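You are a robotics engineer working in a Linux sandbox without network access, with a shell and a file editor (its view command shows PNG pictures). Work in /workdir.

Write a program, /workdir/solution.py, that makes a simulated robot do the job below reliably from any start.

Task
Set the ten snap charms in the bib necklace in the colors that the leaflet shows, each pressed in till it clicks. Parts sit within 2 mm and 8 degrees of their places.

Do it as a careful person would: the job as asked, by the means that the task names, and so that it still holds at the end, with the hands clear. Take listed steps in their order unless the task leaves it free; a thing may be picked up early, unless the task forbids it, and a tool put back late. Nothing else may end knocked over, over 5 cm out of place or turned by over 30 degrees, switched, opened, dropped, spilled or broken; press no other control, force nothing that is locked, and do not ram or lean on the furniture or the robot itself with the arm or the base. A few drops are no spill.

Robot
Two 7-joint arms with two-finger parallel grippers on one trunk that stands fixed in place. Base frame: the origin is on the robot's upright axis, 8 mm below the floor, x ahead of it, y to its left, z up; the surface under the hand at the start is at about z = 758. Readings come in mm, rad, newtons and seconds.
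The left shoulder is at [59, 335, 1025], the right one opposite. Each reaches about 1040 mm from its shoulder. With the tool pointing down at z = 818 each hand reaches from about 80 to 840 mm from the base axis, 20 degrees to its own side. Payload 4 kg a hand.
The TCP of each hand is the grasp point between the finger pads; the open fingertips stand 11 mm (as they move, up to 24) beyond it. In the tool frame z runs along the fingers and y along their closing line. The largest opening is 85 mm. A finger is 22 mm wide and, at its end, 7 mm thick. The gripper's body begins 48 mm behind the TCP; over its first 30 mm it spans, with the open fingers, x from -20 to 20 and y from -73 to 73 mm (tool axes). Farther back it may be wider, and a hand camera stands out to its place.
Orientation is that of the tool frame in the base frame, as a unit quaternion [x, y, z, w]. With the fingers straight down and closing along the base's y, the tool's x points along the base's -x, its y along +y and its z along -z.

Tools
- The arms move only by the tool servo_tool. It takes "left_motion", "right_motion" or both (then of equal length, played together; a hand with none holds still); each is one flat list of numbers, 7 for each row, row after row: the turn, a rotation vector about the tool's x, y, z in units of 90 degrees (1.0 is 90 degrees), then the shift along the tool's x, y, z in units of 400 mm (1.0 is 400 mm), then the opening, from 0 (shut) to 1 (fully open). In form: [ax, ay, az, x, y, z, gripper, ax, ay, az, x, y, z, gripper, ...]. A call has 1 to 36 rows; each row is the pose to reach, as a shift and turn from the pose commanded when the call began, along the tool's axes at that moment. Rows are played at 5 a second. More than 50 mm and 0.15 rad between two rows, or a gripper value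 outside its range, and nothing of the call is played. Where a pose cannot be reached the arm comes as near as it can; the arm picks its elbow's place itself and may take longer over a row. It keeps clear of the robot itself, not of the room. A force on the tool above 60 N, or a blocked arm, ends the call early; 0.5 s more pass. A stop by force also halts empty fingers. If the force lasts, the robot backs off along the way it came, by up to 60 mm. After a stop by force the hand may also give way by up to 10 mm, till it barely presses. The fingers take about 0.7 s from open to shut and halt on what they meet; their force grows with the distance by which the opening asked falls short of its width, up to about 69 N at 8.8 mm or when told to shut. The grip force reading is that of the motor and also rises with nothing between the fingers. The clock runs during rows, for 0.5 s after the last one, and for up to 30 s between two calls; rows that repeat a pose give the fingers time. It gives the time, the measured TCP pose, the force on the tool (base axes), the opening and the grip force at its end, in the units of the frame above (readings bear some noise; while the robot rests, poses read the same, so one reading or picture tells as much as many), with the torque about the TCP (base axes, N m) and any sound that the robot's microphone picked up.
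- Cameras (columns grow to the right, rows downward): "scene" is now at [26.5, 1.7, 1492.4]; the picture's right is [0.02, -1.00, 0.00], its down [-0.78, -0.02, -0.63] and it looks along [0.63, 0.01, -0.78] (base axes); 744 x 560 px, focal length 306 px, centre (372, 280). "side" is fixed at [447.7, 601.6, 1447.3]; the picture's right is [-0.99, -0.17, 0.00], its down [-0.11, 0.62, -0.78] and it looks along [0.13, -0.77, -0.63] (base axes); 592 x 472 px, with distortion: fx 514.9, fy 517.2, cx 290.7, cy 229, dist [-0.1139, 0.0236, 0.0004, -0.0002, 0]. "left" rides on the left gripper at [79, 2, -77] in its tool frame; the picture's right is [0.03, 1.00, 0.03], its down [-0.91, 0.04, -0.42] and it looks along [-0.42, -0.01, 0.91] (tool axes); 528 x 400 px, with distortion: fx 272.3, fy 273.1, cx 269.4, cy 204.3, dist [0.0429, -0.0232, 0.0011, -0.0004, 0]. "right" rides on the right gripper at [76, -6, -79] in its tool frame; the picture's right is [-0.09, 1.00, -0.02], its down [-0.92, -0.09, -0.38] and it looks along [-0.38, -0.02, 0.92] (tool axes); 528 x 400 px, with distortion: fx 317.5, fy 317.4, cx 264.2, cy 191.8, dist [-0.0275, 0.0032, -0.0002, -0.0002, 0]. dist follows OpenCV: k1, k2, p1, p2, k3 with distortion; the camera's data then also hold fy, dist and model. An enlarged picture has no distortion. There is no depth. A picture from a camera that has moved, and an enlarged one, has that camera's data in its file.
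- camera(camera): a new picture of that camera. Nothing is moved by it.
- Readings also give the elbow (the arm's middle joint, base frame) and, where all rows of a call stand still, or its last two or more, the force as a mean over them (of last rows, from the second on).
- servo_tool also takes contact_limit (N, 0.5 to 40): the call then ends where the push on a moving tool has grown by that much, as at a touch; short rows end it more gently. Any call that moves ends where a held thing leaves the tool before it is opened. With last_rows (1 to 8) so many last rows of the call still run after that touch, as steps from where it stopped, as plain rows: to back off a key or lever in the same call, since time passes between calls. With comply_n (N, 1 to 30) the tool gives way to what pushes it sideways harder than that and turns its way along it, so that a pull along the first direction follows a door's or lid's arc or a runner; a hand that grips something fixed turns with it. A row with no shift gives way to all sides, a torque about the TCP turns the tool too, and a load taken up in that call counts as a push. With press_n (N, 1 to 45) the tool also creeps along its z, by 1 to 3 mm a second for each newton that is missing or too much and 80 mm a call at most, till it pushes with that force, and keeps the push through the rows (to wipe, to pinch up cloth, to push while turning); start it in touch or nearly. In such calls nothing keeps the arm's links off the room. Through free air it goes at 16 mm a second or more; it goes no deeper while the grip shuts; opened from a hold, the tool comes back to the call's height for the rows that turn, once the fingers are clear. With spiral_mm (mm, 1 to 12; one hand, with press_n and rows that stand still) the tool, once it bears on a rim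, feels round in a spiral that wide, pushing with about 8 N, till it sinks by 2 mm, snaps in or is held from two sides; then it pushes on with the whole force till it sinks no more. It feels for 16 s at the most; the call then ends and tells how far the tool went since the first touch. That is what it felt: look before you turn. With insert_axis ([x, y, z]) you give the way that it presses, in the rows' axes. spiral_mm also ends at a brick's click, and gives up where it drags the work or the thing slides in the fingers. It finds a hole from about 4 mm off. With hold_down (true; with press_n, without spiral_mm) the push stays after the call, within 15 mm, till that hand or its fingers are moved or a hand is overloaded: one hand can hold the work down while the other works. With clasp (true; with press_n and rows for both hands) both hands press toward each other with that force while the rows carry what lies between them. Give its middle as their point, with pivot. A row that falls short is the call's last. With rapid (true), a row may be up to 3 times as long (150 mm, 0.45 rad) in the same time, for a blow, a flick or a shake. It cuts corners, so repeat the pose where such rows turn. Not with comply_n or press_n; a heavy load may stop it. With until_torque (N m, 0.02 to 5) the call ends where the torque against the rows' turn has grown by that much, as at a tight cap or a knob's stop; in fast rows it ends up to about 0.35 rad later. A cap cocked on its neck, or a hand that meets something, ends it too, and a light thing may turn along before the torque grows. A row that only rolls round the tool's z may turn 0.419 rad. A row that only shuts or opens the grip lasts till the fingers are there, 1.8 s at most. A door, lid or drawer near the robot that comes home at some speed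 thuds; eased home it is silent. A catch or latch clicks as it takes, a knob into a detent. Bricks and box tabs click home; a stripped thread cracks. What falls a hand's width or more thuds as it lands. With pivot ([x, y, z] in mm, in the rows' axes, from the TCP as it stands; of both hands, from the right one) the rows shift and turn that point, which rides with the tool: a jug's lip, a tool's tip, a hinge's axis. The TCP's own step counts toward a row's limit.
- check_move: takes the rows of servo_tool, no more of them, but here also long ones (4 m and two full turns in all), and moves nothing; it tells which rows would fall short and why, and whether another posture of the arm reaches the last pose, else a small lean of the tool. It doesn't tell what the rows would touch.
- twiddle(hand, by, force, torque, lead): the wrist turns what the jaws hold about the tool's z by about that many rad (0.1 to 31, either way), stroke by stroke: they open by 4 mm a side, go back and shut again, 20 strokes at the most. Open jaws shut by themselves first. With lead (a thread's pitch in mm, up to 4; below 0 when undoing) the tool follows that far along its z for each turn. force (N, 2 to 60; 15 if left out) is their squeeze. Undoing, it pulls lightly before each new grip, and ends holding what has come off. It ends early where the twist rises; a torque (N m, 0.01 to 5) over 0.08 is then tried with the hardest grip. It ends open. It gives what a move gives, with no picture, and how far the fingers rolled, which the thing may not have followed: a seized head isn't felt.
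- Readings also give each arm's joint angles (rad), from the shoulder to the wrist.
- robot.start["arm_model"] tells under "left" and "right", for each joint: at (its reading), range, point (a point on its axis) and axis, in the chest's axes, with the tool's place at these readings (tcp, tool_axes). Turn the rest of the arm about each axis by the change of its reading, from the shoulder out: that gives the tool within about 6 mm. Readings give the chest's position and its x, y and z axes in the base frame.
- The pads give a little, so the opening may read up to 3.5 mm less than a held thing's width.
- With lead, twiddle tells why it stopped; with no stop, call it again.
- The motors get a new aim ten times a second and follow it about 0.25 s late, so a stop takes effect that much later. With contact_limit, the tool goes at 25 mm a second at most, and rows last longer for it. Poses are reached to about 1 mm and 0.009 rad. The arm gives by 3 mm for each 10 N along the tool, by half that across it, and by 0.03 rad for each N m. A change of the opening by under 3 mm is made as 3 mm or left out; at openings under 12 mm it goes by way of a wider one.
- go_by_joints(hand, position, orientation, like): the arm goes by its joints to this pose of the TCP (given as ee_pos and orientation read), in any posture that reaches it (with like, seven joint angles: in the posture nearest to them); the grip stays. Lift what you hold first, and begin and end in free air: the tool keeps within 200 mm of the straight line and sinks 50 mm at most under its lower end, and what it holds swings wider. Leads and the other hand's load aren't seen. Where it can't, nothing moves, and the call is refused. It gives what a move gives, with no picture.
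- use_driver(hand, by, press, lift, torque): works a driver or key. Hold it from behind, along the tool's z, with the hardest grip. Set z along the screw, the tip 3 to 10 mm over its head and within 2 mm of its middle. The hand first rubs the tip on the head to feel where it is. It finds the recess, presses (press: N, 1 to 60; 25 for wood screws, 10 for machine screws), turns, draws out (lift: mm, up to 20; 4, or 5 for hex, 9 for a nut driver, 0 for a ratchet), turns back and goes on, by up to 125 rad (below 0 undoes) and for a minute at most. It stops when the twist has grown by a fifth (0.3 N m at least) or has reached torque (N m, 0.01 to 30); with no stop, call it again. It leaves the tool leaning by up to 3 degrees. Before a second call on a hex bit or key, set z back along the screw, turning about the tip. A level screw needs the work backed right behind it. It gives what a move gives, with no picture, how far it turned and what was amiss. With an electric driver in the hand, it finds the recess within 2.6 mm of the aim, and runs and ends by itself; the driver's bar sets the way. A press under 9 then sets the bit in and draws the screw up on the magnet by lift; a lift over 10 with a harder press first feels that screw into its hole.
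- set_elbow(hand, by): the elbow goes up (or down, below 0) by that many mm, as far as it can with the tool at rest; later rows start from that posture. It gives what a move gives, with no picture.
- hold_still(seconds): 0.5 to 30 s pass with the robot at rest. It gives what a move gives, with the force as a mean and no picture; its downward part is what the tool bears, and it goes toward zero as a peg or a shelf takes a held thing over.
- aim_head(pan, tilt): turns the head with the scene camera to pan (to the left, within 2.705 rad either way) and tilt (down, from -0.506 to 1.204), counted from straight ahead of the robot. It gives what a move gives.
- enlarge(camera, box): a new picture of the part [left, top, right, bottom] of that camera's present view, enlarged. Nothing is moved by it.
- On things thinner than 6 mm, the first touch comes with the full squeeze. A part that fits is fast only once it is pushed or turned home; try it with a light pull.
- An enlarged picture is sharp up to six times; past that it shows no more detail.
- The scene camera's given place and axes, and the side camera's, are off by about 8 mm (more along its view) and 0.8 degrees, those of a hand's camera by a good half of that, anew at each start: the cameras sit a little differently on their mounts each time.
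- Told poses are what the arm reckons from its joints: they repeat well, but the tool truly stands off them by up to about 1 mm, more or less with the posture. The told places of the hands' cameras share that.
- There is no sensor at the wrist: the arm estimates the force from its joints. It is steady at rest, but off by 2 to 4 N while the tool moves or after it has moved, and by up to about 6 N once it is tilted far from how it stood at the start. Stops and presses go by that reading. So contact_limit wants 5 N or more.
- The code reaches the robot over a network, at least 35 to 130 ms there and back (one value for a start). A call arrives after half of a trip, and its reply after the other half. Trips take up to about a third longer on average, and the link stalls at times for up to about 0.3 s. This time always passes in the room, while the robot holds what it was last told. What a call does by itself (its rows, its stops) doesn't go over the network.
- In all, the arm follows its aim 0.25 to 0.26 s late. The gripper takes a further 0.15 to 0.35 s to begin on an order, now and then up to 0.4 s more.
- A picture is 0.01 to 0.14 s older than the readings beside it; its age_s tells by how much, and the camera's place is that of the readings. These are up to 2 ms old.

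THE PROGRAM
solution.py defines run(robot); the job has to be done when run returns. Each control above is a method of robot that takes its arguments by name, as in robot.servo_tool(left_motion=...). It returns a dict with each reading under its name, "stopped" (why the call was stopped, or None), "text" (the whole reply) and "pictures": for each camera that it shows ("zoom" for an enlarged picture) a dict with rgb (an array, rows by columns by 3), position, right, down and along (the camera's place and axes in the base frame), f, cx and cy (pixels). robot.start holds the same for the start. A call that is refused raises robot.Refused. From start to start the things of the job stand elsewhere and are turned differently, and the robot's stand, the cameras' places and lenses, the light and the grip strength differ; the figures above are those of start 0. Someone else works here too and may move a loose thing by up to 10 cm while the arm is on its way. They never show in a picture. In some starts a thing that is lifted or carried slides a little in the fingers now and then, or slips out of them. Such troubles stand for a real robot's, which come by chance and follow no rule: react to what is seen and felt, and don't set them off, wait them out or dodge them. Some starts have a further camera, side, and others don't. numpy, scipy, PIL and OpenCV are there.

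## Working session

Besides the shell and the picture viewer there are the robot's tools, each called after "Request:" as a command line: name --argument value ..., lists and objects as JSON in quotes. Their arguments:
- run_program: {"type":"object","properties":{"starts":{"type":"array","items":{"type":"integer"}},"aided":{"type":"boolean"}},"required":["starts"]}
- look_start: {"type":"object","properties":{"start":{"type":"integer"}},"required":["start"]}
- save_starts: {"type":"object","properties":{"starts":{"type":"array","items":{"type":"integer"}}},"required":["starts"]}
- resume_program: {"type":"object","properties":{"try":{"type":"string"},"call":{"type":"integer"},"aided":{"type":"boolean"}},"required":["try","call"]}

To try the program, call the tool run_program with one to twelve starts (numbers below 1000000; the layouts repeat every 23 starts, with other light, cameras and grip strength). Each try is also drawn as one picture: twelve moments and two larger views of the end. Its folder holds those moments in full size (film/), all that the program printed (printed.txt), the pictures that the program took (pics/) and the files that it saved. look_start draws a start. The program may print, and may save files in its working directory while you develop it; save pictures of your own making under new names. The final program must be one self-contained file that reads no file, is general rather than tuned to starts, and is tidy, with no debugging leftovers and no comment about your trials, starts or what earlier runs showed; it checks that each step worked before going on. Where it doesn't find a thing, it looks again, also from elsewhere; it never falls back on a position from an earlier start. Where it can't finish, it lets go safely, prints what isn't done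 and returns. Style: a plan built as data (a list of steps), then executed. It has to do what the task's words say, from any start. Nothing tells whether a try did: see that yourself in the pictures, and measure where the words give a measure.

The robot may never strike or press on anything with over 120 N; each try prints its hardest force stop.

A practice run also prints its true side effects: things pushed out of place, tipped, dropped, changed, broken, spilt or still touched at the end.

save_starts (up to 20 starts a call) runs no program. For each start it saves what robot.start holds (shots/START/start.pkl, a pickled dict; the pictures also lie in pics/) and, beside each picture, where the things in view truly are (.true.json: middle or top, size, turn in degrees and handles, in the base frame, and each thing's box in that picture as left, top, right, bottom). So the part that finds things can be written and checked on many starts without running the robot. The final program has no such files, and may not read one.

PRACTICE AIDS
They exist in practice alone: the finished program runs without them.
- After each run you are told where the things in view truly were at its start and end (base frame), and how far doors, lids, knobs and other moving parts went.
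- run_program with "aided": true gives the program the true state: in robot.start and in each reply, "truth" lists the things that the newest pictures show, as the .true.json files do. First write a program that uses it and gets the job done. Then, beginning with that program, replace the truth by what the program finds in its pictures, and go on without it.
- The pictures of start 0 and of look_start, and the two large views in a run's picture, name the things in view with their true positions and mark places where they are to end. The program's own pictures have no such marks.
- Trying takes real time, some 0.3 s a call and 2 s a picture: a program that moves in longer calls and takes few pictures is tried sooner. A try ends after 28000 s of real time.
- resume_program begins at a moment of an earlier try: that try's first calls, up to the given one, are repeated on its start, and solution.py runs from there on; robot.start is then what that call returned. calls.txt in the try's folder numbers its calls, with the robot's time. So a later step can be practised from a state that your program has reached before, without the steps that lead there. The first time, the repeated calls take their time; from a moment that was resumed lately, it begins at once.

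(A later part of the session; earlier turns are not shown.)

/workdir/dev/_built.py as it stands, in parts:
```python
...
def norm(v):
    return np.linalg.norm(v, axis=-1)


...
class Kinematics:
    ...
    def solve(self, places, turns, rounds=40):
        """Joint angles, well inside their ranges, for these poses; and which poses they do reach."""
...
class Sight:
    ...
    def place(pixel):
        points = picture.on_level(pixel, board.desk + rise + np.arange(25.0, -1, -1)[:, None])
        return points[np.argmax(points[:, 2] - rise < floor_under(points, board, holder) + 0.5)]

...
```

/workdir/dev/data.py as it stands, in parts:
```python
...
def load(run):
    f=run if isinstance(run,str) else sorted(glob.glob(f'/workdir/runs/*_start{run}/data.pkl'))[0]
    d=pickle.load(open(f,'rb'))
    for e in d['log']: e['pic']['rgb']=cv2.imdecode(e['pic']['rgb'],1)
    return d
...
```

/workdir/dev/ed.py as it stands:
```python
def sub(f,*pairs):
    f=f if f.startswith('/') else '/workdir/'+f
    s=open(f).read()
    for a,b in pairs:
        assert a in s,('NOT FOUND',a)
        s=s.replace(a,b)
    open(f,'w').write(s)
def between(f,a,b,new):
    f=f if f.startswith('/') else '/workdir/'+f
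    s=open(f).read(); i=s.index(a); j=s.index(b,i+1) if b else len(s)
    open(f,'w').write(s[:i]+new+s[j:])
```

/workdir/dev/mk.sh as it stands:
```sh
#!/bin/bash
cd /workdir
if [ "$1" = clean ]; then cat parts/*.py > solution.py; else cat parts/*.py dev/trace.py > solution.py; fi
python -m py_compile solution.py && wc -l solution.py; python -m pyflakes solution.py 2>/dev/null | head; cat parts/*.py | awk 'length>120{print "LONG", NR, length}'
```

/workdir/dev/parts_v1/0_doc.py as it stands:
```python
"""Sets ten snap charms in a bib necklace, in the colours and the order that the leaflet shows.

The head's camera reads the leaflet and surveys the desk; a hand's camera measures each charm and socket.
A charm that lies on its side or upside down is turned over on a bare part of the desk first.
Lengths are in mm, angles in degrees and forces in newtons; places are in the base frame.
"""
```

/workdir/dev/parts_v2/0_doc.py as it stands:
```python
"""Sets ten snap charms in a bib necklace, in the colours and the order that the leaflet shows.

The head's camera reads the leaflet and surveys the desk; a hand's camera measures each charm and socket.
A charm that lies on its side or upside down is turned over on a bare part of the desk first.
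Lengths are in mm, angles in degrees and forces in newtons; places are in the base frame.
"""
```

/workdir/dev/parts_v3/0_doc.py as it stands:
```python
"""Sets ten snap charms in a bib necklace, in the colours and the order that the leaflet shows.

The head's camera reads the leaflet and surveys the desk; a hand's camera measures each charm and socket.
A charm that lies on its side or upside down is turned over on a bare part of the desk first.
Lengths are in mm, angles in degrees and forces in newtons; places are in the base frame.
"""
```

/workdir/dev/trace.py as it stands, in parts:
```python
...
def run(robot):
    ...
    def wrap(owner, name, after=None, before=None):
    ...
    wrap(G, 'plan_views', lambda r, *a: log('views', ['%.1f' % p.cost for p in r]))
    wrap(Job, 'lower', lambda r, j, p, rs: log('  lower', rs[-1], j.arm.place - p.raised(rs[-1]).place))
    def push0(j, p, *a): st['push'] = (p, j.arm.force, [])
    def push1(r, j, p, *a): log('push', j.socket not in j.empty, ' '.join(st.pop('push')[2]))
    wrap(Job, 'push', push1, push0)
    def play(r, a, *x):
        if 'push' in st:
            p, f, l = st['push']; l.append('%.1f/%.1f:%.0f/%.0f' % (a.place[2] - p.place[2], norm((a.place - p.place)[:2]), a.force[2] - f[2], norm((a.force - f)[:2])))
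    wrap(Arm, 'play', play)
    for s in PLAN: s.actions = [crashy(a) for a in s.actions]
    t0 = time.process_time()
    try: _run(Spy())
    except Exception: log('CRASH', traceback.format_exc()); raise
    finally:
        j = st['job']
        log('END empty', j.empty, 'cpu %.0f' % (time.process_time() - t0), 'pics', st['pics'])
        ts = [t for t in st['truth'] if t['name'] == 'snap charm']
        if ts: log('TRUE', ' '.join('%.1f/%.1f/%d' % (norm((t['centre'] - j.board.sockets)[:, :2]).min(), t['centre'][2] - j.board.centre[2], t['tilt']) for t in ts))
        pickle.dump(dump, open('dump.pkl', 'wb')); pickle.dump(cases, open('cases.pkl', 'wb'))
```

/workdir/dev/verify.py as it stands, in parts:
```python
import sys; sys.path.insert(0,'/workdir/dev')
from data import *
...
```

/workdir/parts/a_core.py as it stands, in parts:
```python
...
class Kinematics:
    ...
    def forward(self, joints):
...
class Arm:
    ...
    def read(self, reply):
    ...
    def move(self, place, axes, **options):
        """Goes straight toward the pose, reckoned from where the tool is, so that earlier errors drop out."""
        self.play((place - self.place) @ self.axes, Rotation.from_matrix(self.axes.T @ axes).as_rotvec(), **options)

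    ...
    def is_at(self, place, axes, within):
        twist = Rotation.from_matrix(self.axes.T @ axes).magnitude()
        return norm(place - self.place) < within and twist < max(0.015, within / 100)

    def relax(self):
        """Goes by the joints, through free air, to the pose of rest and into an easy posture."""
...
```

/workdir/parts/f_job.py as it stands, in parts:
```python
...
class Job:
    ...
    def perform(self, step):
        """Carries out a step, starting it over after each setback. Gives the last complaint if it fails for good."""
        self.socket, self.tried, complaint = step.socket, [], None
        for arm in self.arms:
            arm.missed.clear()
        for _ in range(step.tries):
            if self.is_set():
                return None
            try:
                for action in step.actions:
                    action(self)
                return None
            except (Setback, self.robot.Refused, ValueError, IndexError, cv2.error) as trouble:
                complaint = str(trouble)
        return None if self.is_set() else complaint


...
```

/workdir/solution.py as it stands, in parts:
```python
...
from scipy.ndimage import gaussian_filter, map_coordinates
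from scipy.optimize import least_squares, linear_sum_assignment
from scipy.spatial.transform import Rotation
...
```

```bash
cd /workdir && cat > /tmp/e.py <<'E'
import sys; sys.path.insert(0,'/workdir/dev')
from ed import *
sub('dev/trace.py',("    wrap(Arm, 'play', play)\n","""    wrap(Arm, 'play', play)
    jf = open('joints.txt', 'w')
    def moved(r, a, place, axes):
        (q,), ok = a.model.solve(place[None], axes[None]); f = lambda v: ' '.join('%5.2f' % x for x in v)
        print(st['n'], a.side[0], '%4.0f %4.0f %4.0f' % tuple(place), 'miss %4.0f %3.0f' % (norm(place - a.place), np.degrees(Rotation.from_matrix(a.axes.T @ axes).magnitude())), '|', f(a.joints), '|', f(q), file=jf); jf.flush()
    wrap(Arm, 'move', moved)
"""))
E
python /tmp/e.py; dev/mk.sh; python - <<'E'
import pickle; s=pickle.load(open('/workdir/shots/0/start.pkl','rb')); m=s['arm_model']['right']
for k in ('range','point','axis','at'): print(k,m[k])
E
```

```text
1736 solution.py
range [[-3.05433, 3.05433], [-2.19911, 2.19911], [-3.05433, 3.05433], [0.03491, 2.53073], [-3.05433, 3.05433], [-2.04204, 2.04204], [-3.05433, 3.05433]]
point [[60.0, -330.0, -128.4], [59.6, -335.4, 0.0], [166.2, -349.8, 180.9], [270.2, -352.6, 363.9], [432.7, -229.8, 319.3], [516.8, -169.9, 295.6], [516.5, -169.8, 128.2]]
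axis [[0.0, 0.0, 1.0], [0.0748, 0.9972, 0.0], [-0.509, 0.0382, -0.8599], [-0.4855, 0.8122, 0.3234], [-0.7948, -0.5641, 0.2237], [-0.5787, 0.8156, 0.0008], [0.0013, 0.0, 1.0]]
at [-0.07487, 0.53564, -0.68626, 1.37898, 0.33737, 1.34617, 2.52218]
```

Request:
run_program --starts '[1009]' --aided true

```text
start 1009: the program ran to its end; ended at 805 s after 503 calls; force stops 0; side effects: none; picture: runs/034_start1009/film.png
truly, at the start (base frame, mm): necklace board middle [674.0, -122.0, 770.0], turned -80.0 degrees; snap charm middle [761.0, 27.0, 765.0], turned -86.0 degrees; snap charm middle [630.0, 54.0, 778.0], turned -83.0 degrees; snap charm middle [584.0, 67.0, 777.0], turned 133.0 degrees; snap charm middle [744.0, 156.0, 765.0], turned -38.0 degrees; snap charm middle [643.0, 143.0, 765.0], turned 23.0 degrees; snap charm middle [712.0, 31.0, 765.0], turned -86.0 degrees; snap charm middle [720.0, 86.0, 777.0], turned 161.0 degrees; snap charm middle [704.0, 148.0, 765.0], turned -78.0 degrees; snap charm middle [656.0, 173.0, 765.0], turned -160.0 degrees; snap charm middle [779.0, 99.0, 765.0], turned -96.0 degrees; charm holder middle [666.0, 78.0, 766.0], turned -83.0 degrees
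truly, at the end (base frame, mm): necklace board middle [673.0, -122.0, 770.0], turned -81.0 degrees; snap charm middle [678.0, -72.0, 787.0], turned -75.0 degrees; snap charm middle [683.0, -104.0, 787.0], turned -147.0 degrees; snap charm middle [689.0, -136.0, 787.0], turned 49.0 degrees; snap charm middle [694.0, -167.0, 787.0], turned -108.0 degrees; snap charm middle [664.0, -156.0, 787.0], turned -140.0 degrees; snap charm middle [659.0, -124.0, 787.0], turned -34.0 degrees; snap charm middle [654.0, -93.0, 787.0], turned 130.0 degrees; snap charm middle [634.0, -145.0, 787.0], turned -146.0 degrees; snap charm middle [629.0, -113.0, 787.0], turned 116.0 degrees; snap charm middle [604.0, -133.0, 787.0], turned -119.0 degrees; order slip middle [608.0, 421.0, 758.0], turned -85.0 degrees; flower brooch middle [593.0, 531.0, 762.0], turned -175.0 degrees; bead bracelet middle [605.0, 632.0, 764.0]
truly, parts that move: label printer print button slides from 0 (shut) to 2 (open) mm: -0 at the start, -0 to -0 on the way, -0 at the end; label printer power button slides from 0 (shut) to 2 (open) mm: -0 at the start, -0 to -0 on the way, -0 at the end; seal embosser handle turns from 0 (shut) to 18 (open) degrees: -0 at the start, -0 to -0 on the way, -0 at the end; label printer lid turns from 0 (shut) to 100 (open) degrees: -0 at the start, -0 to -0 on the way, -0 at the end; code scanner power button slides from 0 (shut) to 2 (open) mm: -0 at the start, -0 to -0 on the way, -0 at the end
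All ten charms have clicked into their sockets.
```

```bash
cd /workdir && grep SETBACK runs/034_start1009/log.txt; awk '$7>4 || $8>2 {print p; print} {p=$0}' runs/034_start1009/joints.txt | uniq | head -24; echo; awk '$1>=278 && $1<=312' runs/034_start1009/joints.txt | head -20
```

```text
 270   450 SETBACK no charm is where one was seen
 294   494 SETBACK the arm fell short of a pose
 322   536 SETBACK the arm fell short of a pose
291 r  617 -105  856 miss    1   0 |  0.36  0.73  0.35  1.68  1.98 -0.81 -2.72 | -0.09  0.76 -0.36  1.65 -0.53  0.51 -0.02
292 r  595 -340  856 miss  139  52 |  0.58  1.07  1.24  1.67  1.59 -1.61 -3.06 | -0.46  0.81 -0.12  1.53 -0.70  1.03 -0.99
293 r  595 -340  821 miss  144  52 |  0.58  1.07  1.24  1.67  1.59 -1.61 -3.06 | -0.46  0.87 -0.12  1.55 -0.72  0.97 -0.93
294 r  595 -340  821 miss  143  52 |  0.58  1.07  1.24  1.67  1.59 -1.61 -3.06 | -0.46  0.87 -0.12  1.55 -0.72  0.97 -0.93
319 r  499 -296  909 miss    1   0 |  1.13  0.90  1.74  2.33  1.60 -1.08 -2.85 |  0.23  0.24  0.16  2.31 -0.42  0.04 -0.76
321 r  602 -316  823 miss  106  25 |  1.05  1.14  1.81  2.18  1.65 -1.30 -3.06 |  0.46  0.81  0.55  1.52 -0.24  0.86 -1.23
322 r  602 -316  823 miss  105  25 |  1.03  1.25  1.90  2.18  1.61 -1.45 -3.05 |  0.46  0.81  0.55  1.52 -0.24  0.86 -1.23

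278 r  616  117  872 miss    1   0 |  0.56  0.87 -0.32  1.23  0.54  0.72 -0.70 |  0.72  0.84  0.01  1.23  0.14  0.66 -0.45
279 r  569  195  880 miss    1   0 |  0.54  0.90 -0.57  1.32  0.95  0.62  0.33 |  0.69  0.83 -0.26  1.33  0.57  0.49  0.57
281 r  561   44  884 miss    0   0 |  0.12  0.77 -0.72  2.00  2.44  0.49 -0.39 |  0.97  0.66  0.51  2.03  0.70 -0.47  0.95
283 r  638  130  821 miss    2   0 |  0.42  0.96 -0.08  1.43  1.82 -0.47 -1.23 |  0.09  1.11 -0.73  1.41  0.15  0.19  0.79
285 r  638  129  798 miss    2   0 |  0.40  1.01 -0.12  1.43  1.76 -0.44 -1.14 |  0.09  1.15 -0.74  1.41  0.19  0.16  0.78
286 r  638  129  790 miss    1   0 |  0.39  1.02 -0.13  1.43  1.73 -0.43 -1.10 |  0.09  1.17 -0.74  1.41  0.21  0.15  0.78
287 r  638  129  786 miss    1   0 |  0.39  1.03 -0.14  1.43  1.72 -0.42 -1.08 |  0.09  1.18 -0.74  1.41  0.21  0.14  0.78
289 r  638  129  821 miss    1   0 |  0.42  0.96 -0.07  1.43  1.81 -0.47 -1.23 |  0.09  1.11 -0.73  1.41  0.15  0.19  0.80
290 r  638  129  856 miss    1   0 |  0.46  0.90 -0.02  1.42  1.88 -0.52 -1.35 |  0.09  1.04 -0.73  1.40  0.09  0.25  0.80
291 r  617 -105  856 miss    1   0 |  0.36  0.73  0.35  1.68  1.98 -0.81 -2.72 | -0.09  0.76 -0.36  1.65 -0.53  0.51 -0.02
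292 r  595 -340  856 miss  139  52 |  0.58  1.07  1.24  1.67  1.59 -1.61 -3.06 | -0.46  0.81 -0.12  1.53 -0.70  1.03 -0.99
293 r  595 -340  821 miss  144  52 |  0.58  1.07  1.24  1.67  1.59 -1.61 -3.06 | -0.46  0.87 -0.12  1.55 -0.72  0.97 -0.93
294 r  595 -340  821 miss  143  52 |  0.58  1.07  1.24  1.67  1.59 -1.61 -3.06 | -0.46  0.87 -0.12  1.55 -0.72  0.97 -0.93
295 r  601 -251  838 miss    0   0 |  0.64  1.20  1.31  1.15  2.14 -1.67 -2.23 |  0.13  0.91 -0.05  1.13  0.05  1.31  0.28
296 r  594 -301  821 miss    1   0 |  1.07  1.27  1.33  1.60  2.48 -0.92 -1.09 |  0.49  0.86  0.12  1.57  0.74  0.96  0.94
297 r  594 -301  791 miss    1   0 |  1.05  1.32  1.29  1.59  2.44 -0.89 -1.11 |  0.50  0.92  0.13  1.57  0.75  0.91  0.89
298 r  594 -301  786 miss    0   0 |  1.06  1.33  1.29  1.59  2.44 -0.89 -1.12 |  0.50  0.93  0.13  1.57  0.76  0.90  0.89
300 r  595 -301  820 miss    0   0 |  1.07  1.28  1.33  1.59  2.48 -0.93 -1.10 |  0.50  0.86  0.13  1.57  0.74  0.96  0.94
301 r  472 -363  938 miss    1   0 |  1.04  0.99  1.69  1.84  2.39 -1.26 -1.61 |  0.20  0.39  0.03  1.81  0.39  1.02  0.37
302 r  350 -425 1055 miss    1   0 |  0.97  0.73  2.25  1.98  2.44 -1.57 -2.08 | -0.19 -0.13  0.12  1.96  0.01  1.13  0.01
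```

```bash
cd /workdir && cat > /tmp/e.py <<'E'
import sys; sys.path.insert(0,'/workdir/dev')
from ed import *
between('parts/a_core.py','    def relax(self):',None,'''    def relax(self):
        """Goes by the joints, through free air, to the pose of rest and into an easy posture.

        A wrist that has flipped over swings too wide for one such move: it is brought round by stages.
        """
        place, axes = self.rest
        (easy,), _ = self.model.solve(place[None], axes[None])
        for stages in (1, 3, 6):
            if self.is_at(place, axes, 30) and np.abs(easy - self.joints).max() < 0.6:
                return
            postures = np.linspace(self.joints, easy, stages + 1)[1:]
            places, turns, _, _ = self.model.forward(postures)
            if places[:, 2].min() > place[2] - 100 and places[:, 0].max() < place[0] + 350:
                with contextlib.suppress(self.robot.Refused):
                    for stop, turned, posture in zip(places, Rotation.from_matrix(turns).as_quat(), postures):
                        self.read(self.robot.go_by_joints(hand=self.side, position=stop.tolist(),
                                                          orientation=turned.tolist(), like=posture.tolist()))
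        self.move(place, self.axes)
''')
E
python /tmp/e.py; cat parts/0_doc.py parts/a_core.py > solution.py; cat >> solution.py <<'E'

def run(robot):
    np.set_printoptions(precision=2, suppress=True)
    import pickle
    class Spy:
        start = dict(robot.start); Refused = robot.Refused
        def __getattr__(self, name):
            def call(**kw):
                try: r = getattr(robot, name)(**kw)
                except robot.Refused as e: print('refused', str(e)[:150]); raise
                print(name, r['time'], r['right_ee_pos'], r['right_joint angles'], r['right_elbow']); return r
            return call
    Spy.start['pictures'] = robot.camera(camera='right')['pictures']
    print('arm_model' in Spy.start)
    a = Arm(Spy(), 'right'); print(a.joints); a.relax()
    raise SystemError('only a look')
E
```

```text
(no output)
```

Request:
resume_program --try "034_start1009" --call 302

```text
start 1009: the program crashed; ended at 522 s after 5 calls; force stops 0; side effects: none; picture: runs/035_start1009/film.png
truly, at the start (base frame, mm): necklace board middle [674.0, -122.0, 770.0], turned -80.0 degrees; snap charm middle [761.0, 27.0, 765.0], turned -86.0 degrees; snap charm middle [630.0, 54.0, 778.0], turned -83.0 degrees; snap charm middle [584.0, 67.0, 777.0], turned 133.0 degrees; snap charm middle [744.0, 156.0, 765.0], turned -38.0 degrees; snap charm middle [643.0, 143.0, 765.0], turned 23.0 degrees; snap charm middle [712.0, 31.0, 765.0], turned -86.0 degrees; snap charm middle [720.0, 86.0, 777.0], turned 161.0 degrees; snap charm middle [704.0, 148.0, 765.0], turned -78.0 degrees; snap charm middle [656.0, 173.0, 765.0], turned -160.0 degrees; snap charm middle [779.0, 99.0, 765.0], turned -96.0 degrees; charm holder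 middle [666.0, 78.0, 766.0], turned -83.0 degrees
truly, at the end (base frame, mm): necklace board middle [674.0, -122.0, 770.0], turned -80.0 degrees; snap charm middle [679.0, -73.0, 787.0], turned -75.0 degrees; snap charm middle [685.0, -104.0, 787.0], turned -147.0 degrees; snap charm middle [690.0, -136.0, 787.0], turned 49.0 degrees; snap charm middle [695.0, -167.0, 787.0], turned -108.0 degrees; snap charm middle [602.0, -314.0, 766.0], turned 15.0 degrees; snap charm middle [660.0, -124.0, 787.0], turned -34.0 degrees; snap charm middle [655.0, -93.0, 787.0], turned 131.0 degrees; snap charm middle [704.0, 148.0, 765.0], turned -78.0 degrees; snap charm middle [656.0, 173.0, 765.0], turned -160.0 degrees; snap charm middle [779.0, 99.0, 765.0], turned -96.0 degrees; order slip middle [608.0, 421.0, 758.0], turned -85.0 degrees; flower brooch middle [593.0, 531.0, 762.0], turned -175.0 degrees; bead bracelet middle [605.0, 632.0, 764.0]
truly, parts that move: label printer print button slides from 0 (shut) to 2 (open) mm: -0 at the start, -0 to -0 on the way, -0 at the end; label printer power button slides from 0 (shut) to 2 (open) mm: -0 at the start, -0 to -0 on the way, -0 at the end; seal embosser handle turns from 0 (shut) to 18 (open) degrees: -0 at the start, -0 to -0 on the way, -0 at the end; label printer lid turns from 0 (shut) to 100 (open) degrees: -0 at the start, -0 to -0 on the way, -0 at the end; code scanner power button slides from 0 (shut) to 2 (open) mm: -0 at the start, -0 to -0 on the way, -0 at the end
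True
[ 0.97  0.73  2.25  1.98  2.44 -1.57 -2.08]
refused it found no way there; nothing moved
go_by_joints 515.0 [577.2, -601.4, 1102.6] [0.569, 0.403, 1.487, 1.972, 1.656, -0.627, -1.382] [210.0, -246.9, 1409.1]
go_by_joints 518.2 [500.0, -693.8, 1107.3] [0.182, 0.157, 0.812, 1.965, 0.819, 0.234, -0.684] [130.0, -324.9, 1440.1]
go_by_joints 521.5 [350.2, -425.1, 1054.9] [-0.131, -0.129, 0.168, 1.963, 0.024, 1.133, -0.009] [6.8, -328.0, 1441.9]
Traceback (most recent call last):
  File "solution.py", line 294, in run
    raise SystemError('only a look')
SystemError: only a look
```

```bash
cd /workdir && cat > /tmp/e.py <<'E'
import sys; sys.path.insert(0,'/workdir/dev')
from ed import *
sub('parts/f_job.py',('''                complaint = str(trouble)
''','''                complaint = str(trouble)
                print(f'Setback in trying to {step.aim}: {complaint}')
'''))
E
python /tmp/e.py; dev/mk.sh clean; cat > dev/lint.py <<'E'
import ast,re,collections
s=open('/workdir/solution.py').read(); t=ast.parse(s)
used=collections.Counter([n.id for n in ast.walk(t) if isinstance(n,ast.Name) and isinstance(n.ctx,ast.Load)]+[n.attr for n in ast.walk(t) if isinstance(n,ast.Attribute) and isinstance(n.ctx,ast.Load)])
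defs=[n.name for n in ast.walk(t) if isinstance(n,(ast.FunctionDef,ast.ClassDef))]+[(a.asname or a.name) for n in ast.walk(t) if isinstance(n,(ast.Import,ast.ImportFrom)) for a in n.names]+[n.id for n in ast.walk(t) if isinstance(n,ast.Name) and isinstance(n.ctx,ast.Store)]+[n.attr for n in ast.walk(t) if isinstance(n,ast.Attribute) and isinstance(n.ctx,ast.Store)]
print('unused',{d for d in defs if not used[d]})
for f in ast.walk(t):
    if isinstance(f,ast.FunctionDef):
        L={n.id for n in ast.walk(f) if isinstance(n,ast.Name) and isinstance(n.ctx,ast.Load)}
        u={a.arg for a in f.args.args}|{n.id for n in ast.walk(f) if isinstance(n,ast.Name) and isinstance(n.ctx,ast.Store)}
        if u-L-{'_','self'}: print(f.name,u-L-{'_'})
print([l.strip() for l in s.splitlines() if re.search(r'truth|open\(|pickle|trial|debug|print\(|TODO',l)])
E
python dev/lint.py; grep -n "#" solution.py | grep -v -- "-----" | cut -c1-140
```

```text
1644 solution.py
unused {'_', 'run', 'linear_sum_assignment'}
["print(f'Setback in trying to {step.aim}: {complaint}')", "print('Not done: ' + '; '.join(undone) if undone else 'All ten charms have clicked into their sockets.')"]
20:UNFIT = 40.0  # the cost from which a pose is ruled out
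282:# Sizes in mm, for a set of scale 1; the real scale is measured on the necklace.
290:# A charm is a stud under a metal base under a coloured cap. Its centre is halfway up base and cap.
381:# A charm's side is lit by the desk and takes on its hue: there, pink can hardly be told from red.
991:DETOUR = 6.0  # the cost of laying a charm down to take it anew
992:# Tilts at which a charm is let go, and the work then left: it rights itself, stays on its side or rolls onto its dome.
1087:    # The pads have to bite on the metal base, as they slide off the dome, and still spare the socket under it.
1177:# Added lean, roll, angle off the tool's axis and distance of the views that calibrate a hand's camera.
1181:SQUEEZE = 5.0  # by how much the opening asked falls short of a charm's width
1439:        # On its dome, a charm shows little colour, and its rim is faint against the necklace or the holder.
1543:        # The arm is springy: to push straight down, its aim has to draw in toward the shoulder as it sinks.
1623:# Row by row, as in the leaflet. The second round only takes up sockets that the first had to leave empty.
```

```bash
cd /workdir && sed -i 's/least_squares, linear_sum_assignment/least_squares/' parts/*.py && dev/mk.sh clean && python dev/lint.py | head -1 && cp -r parts dev/parts_v4 && md5sum solution.py
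```

```text
1644 solution.py
unused {'_', 'run'}
b42c9b07ff400851a6d35398ab5790fb  solution.py
```

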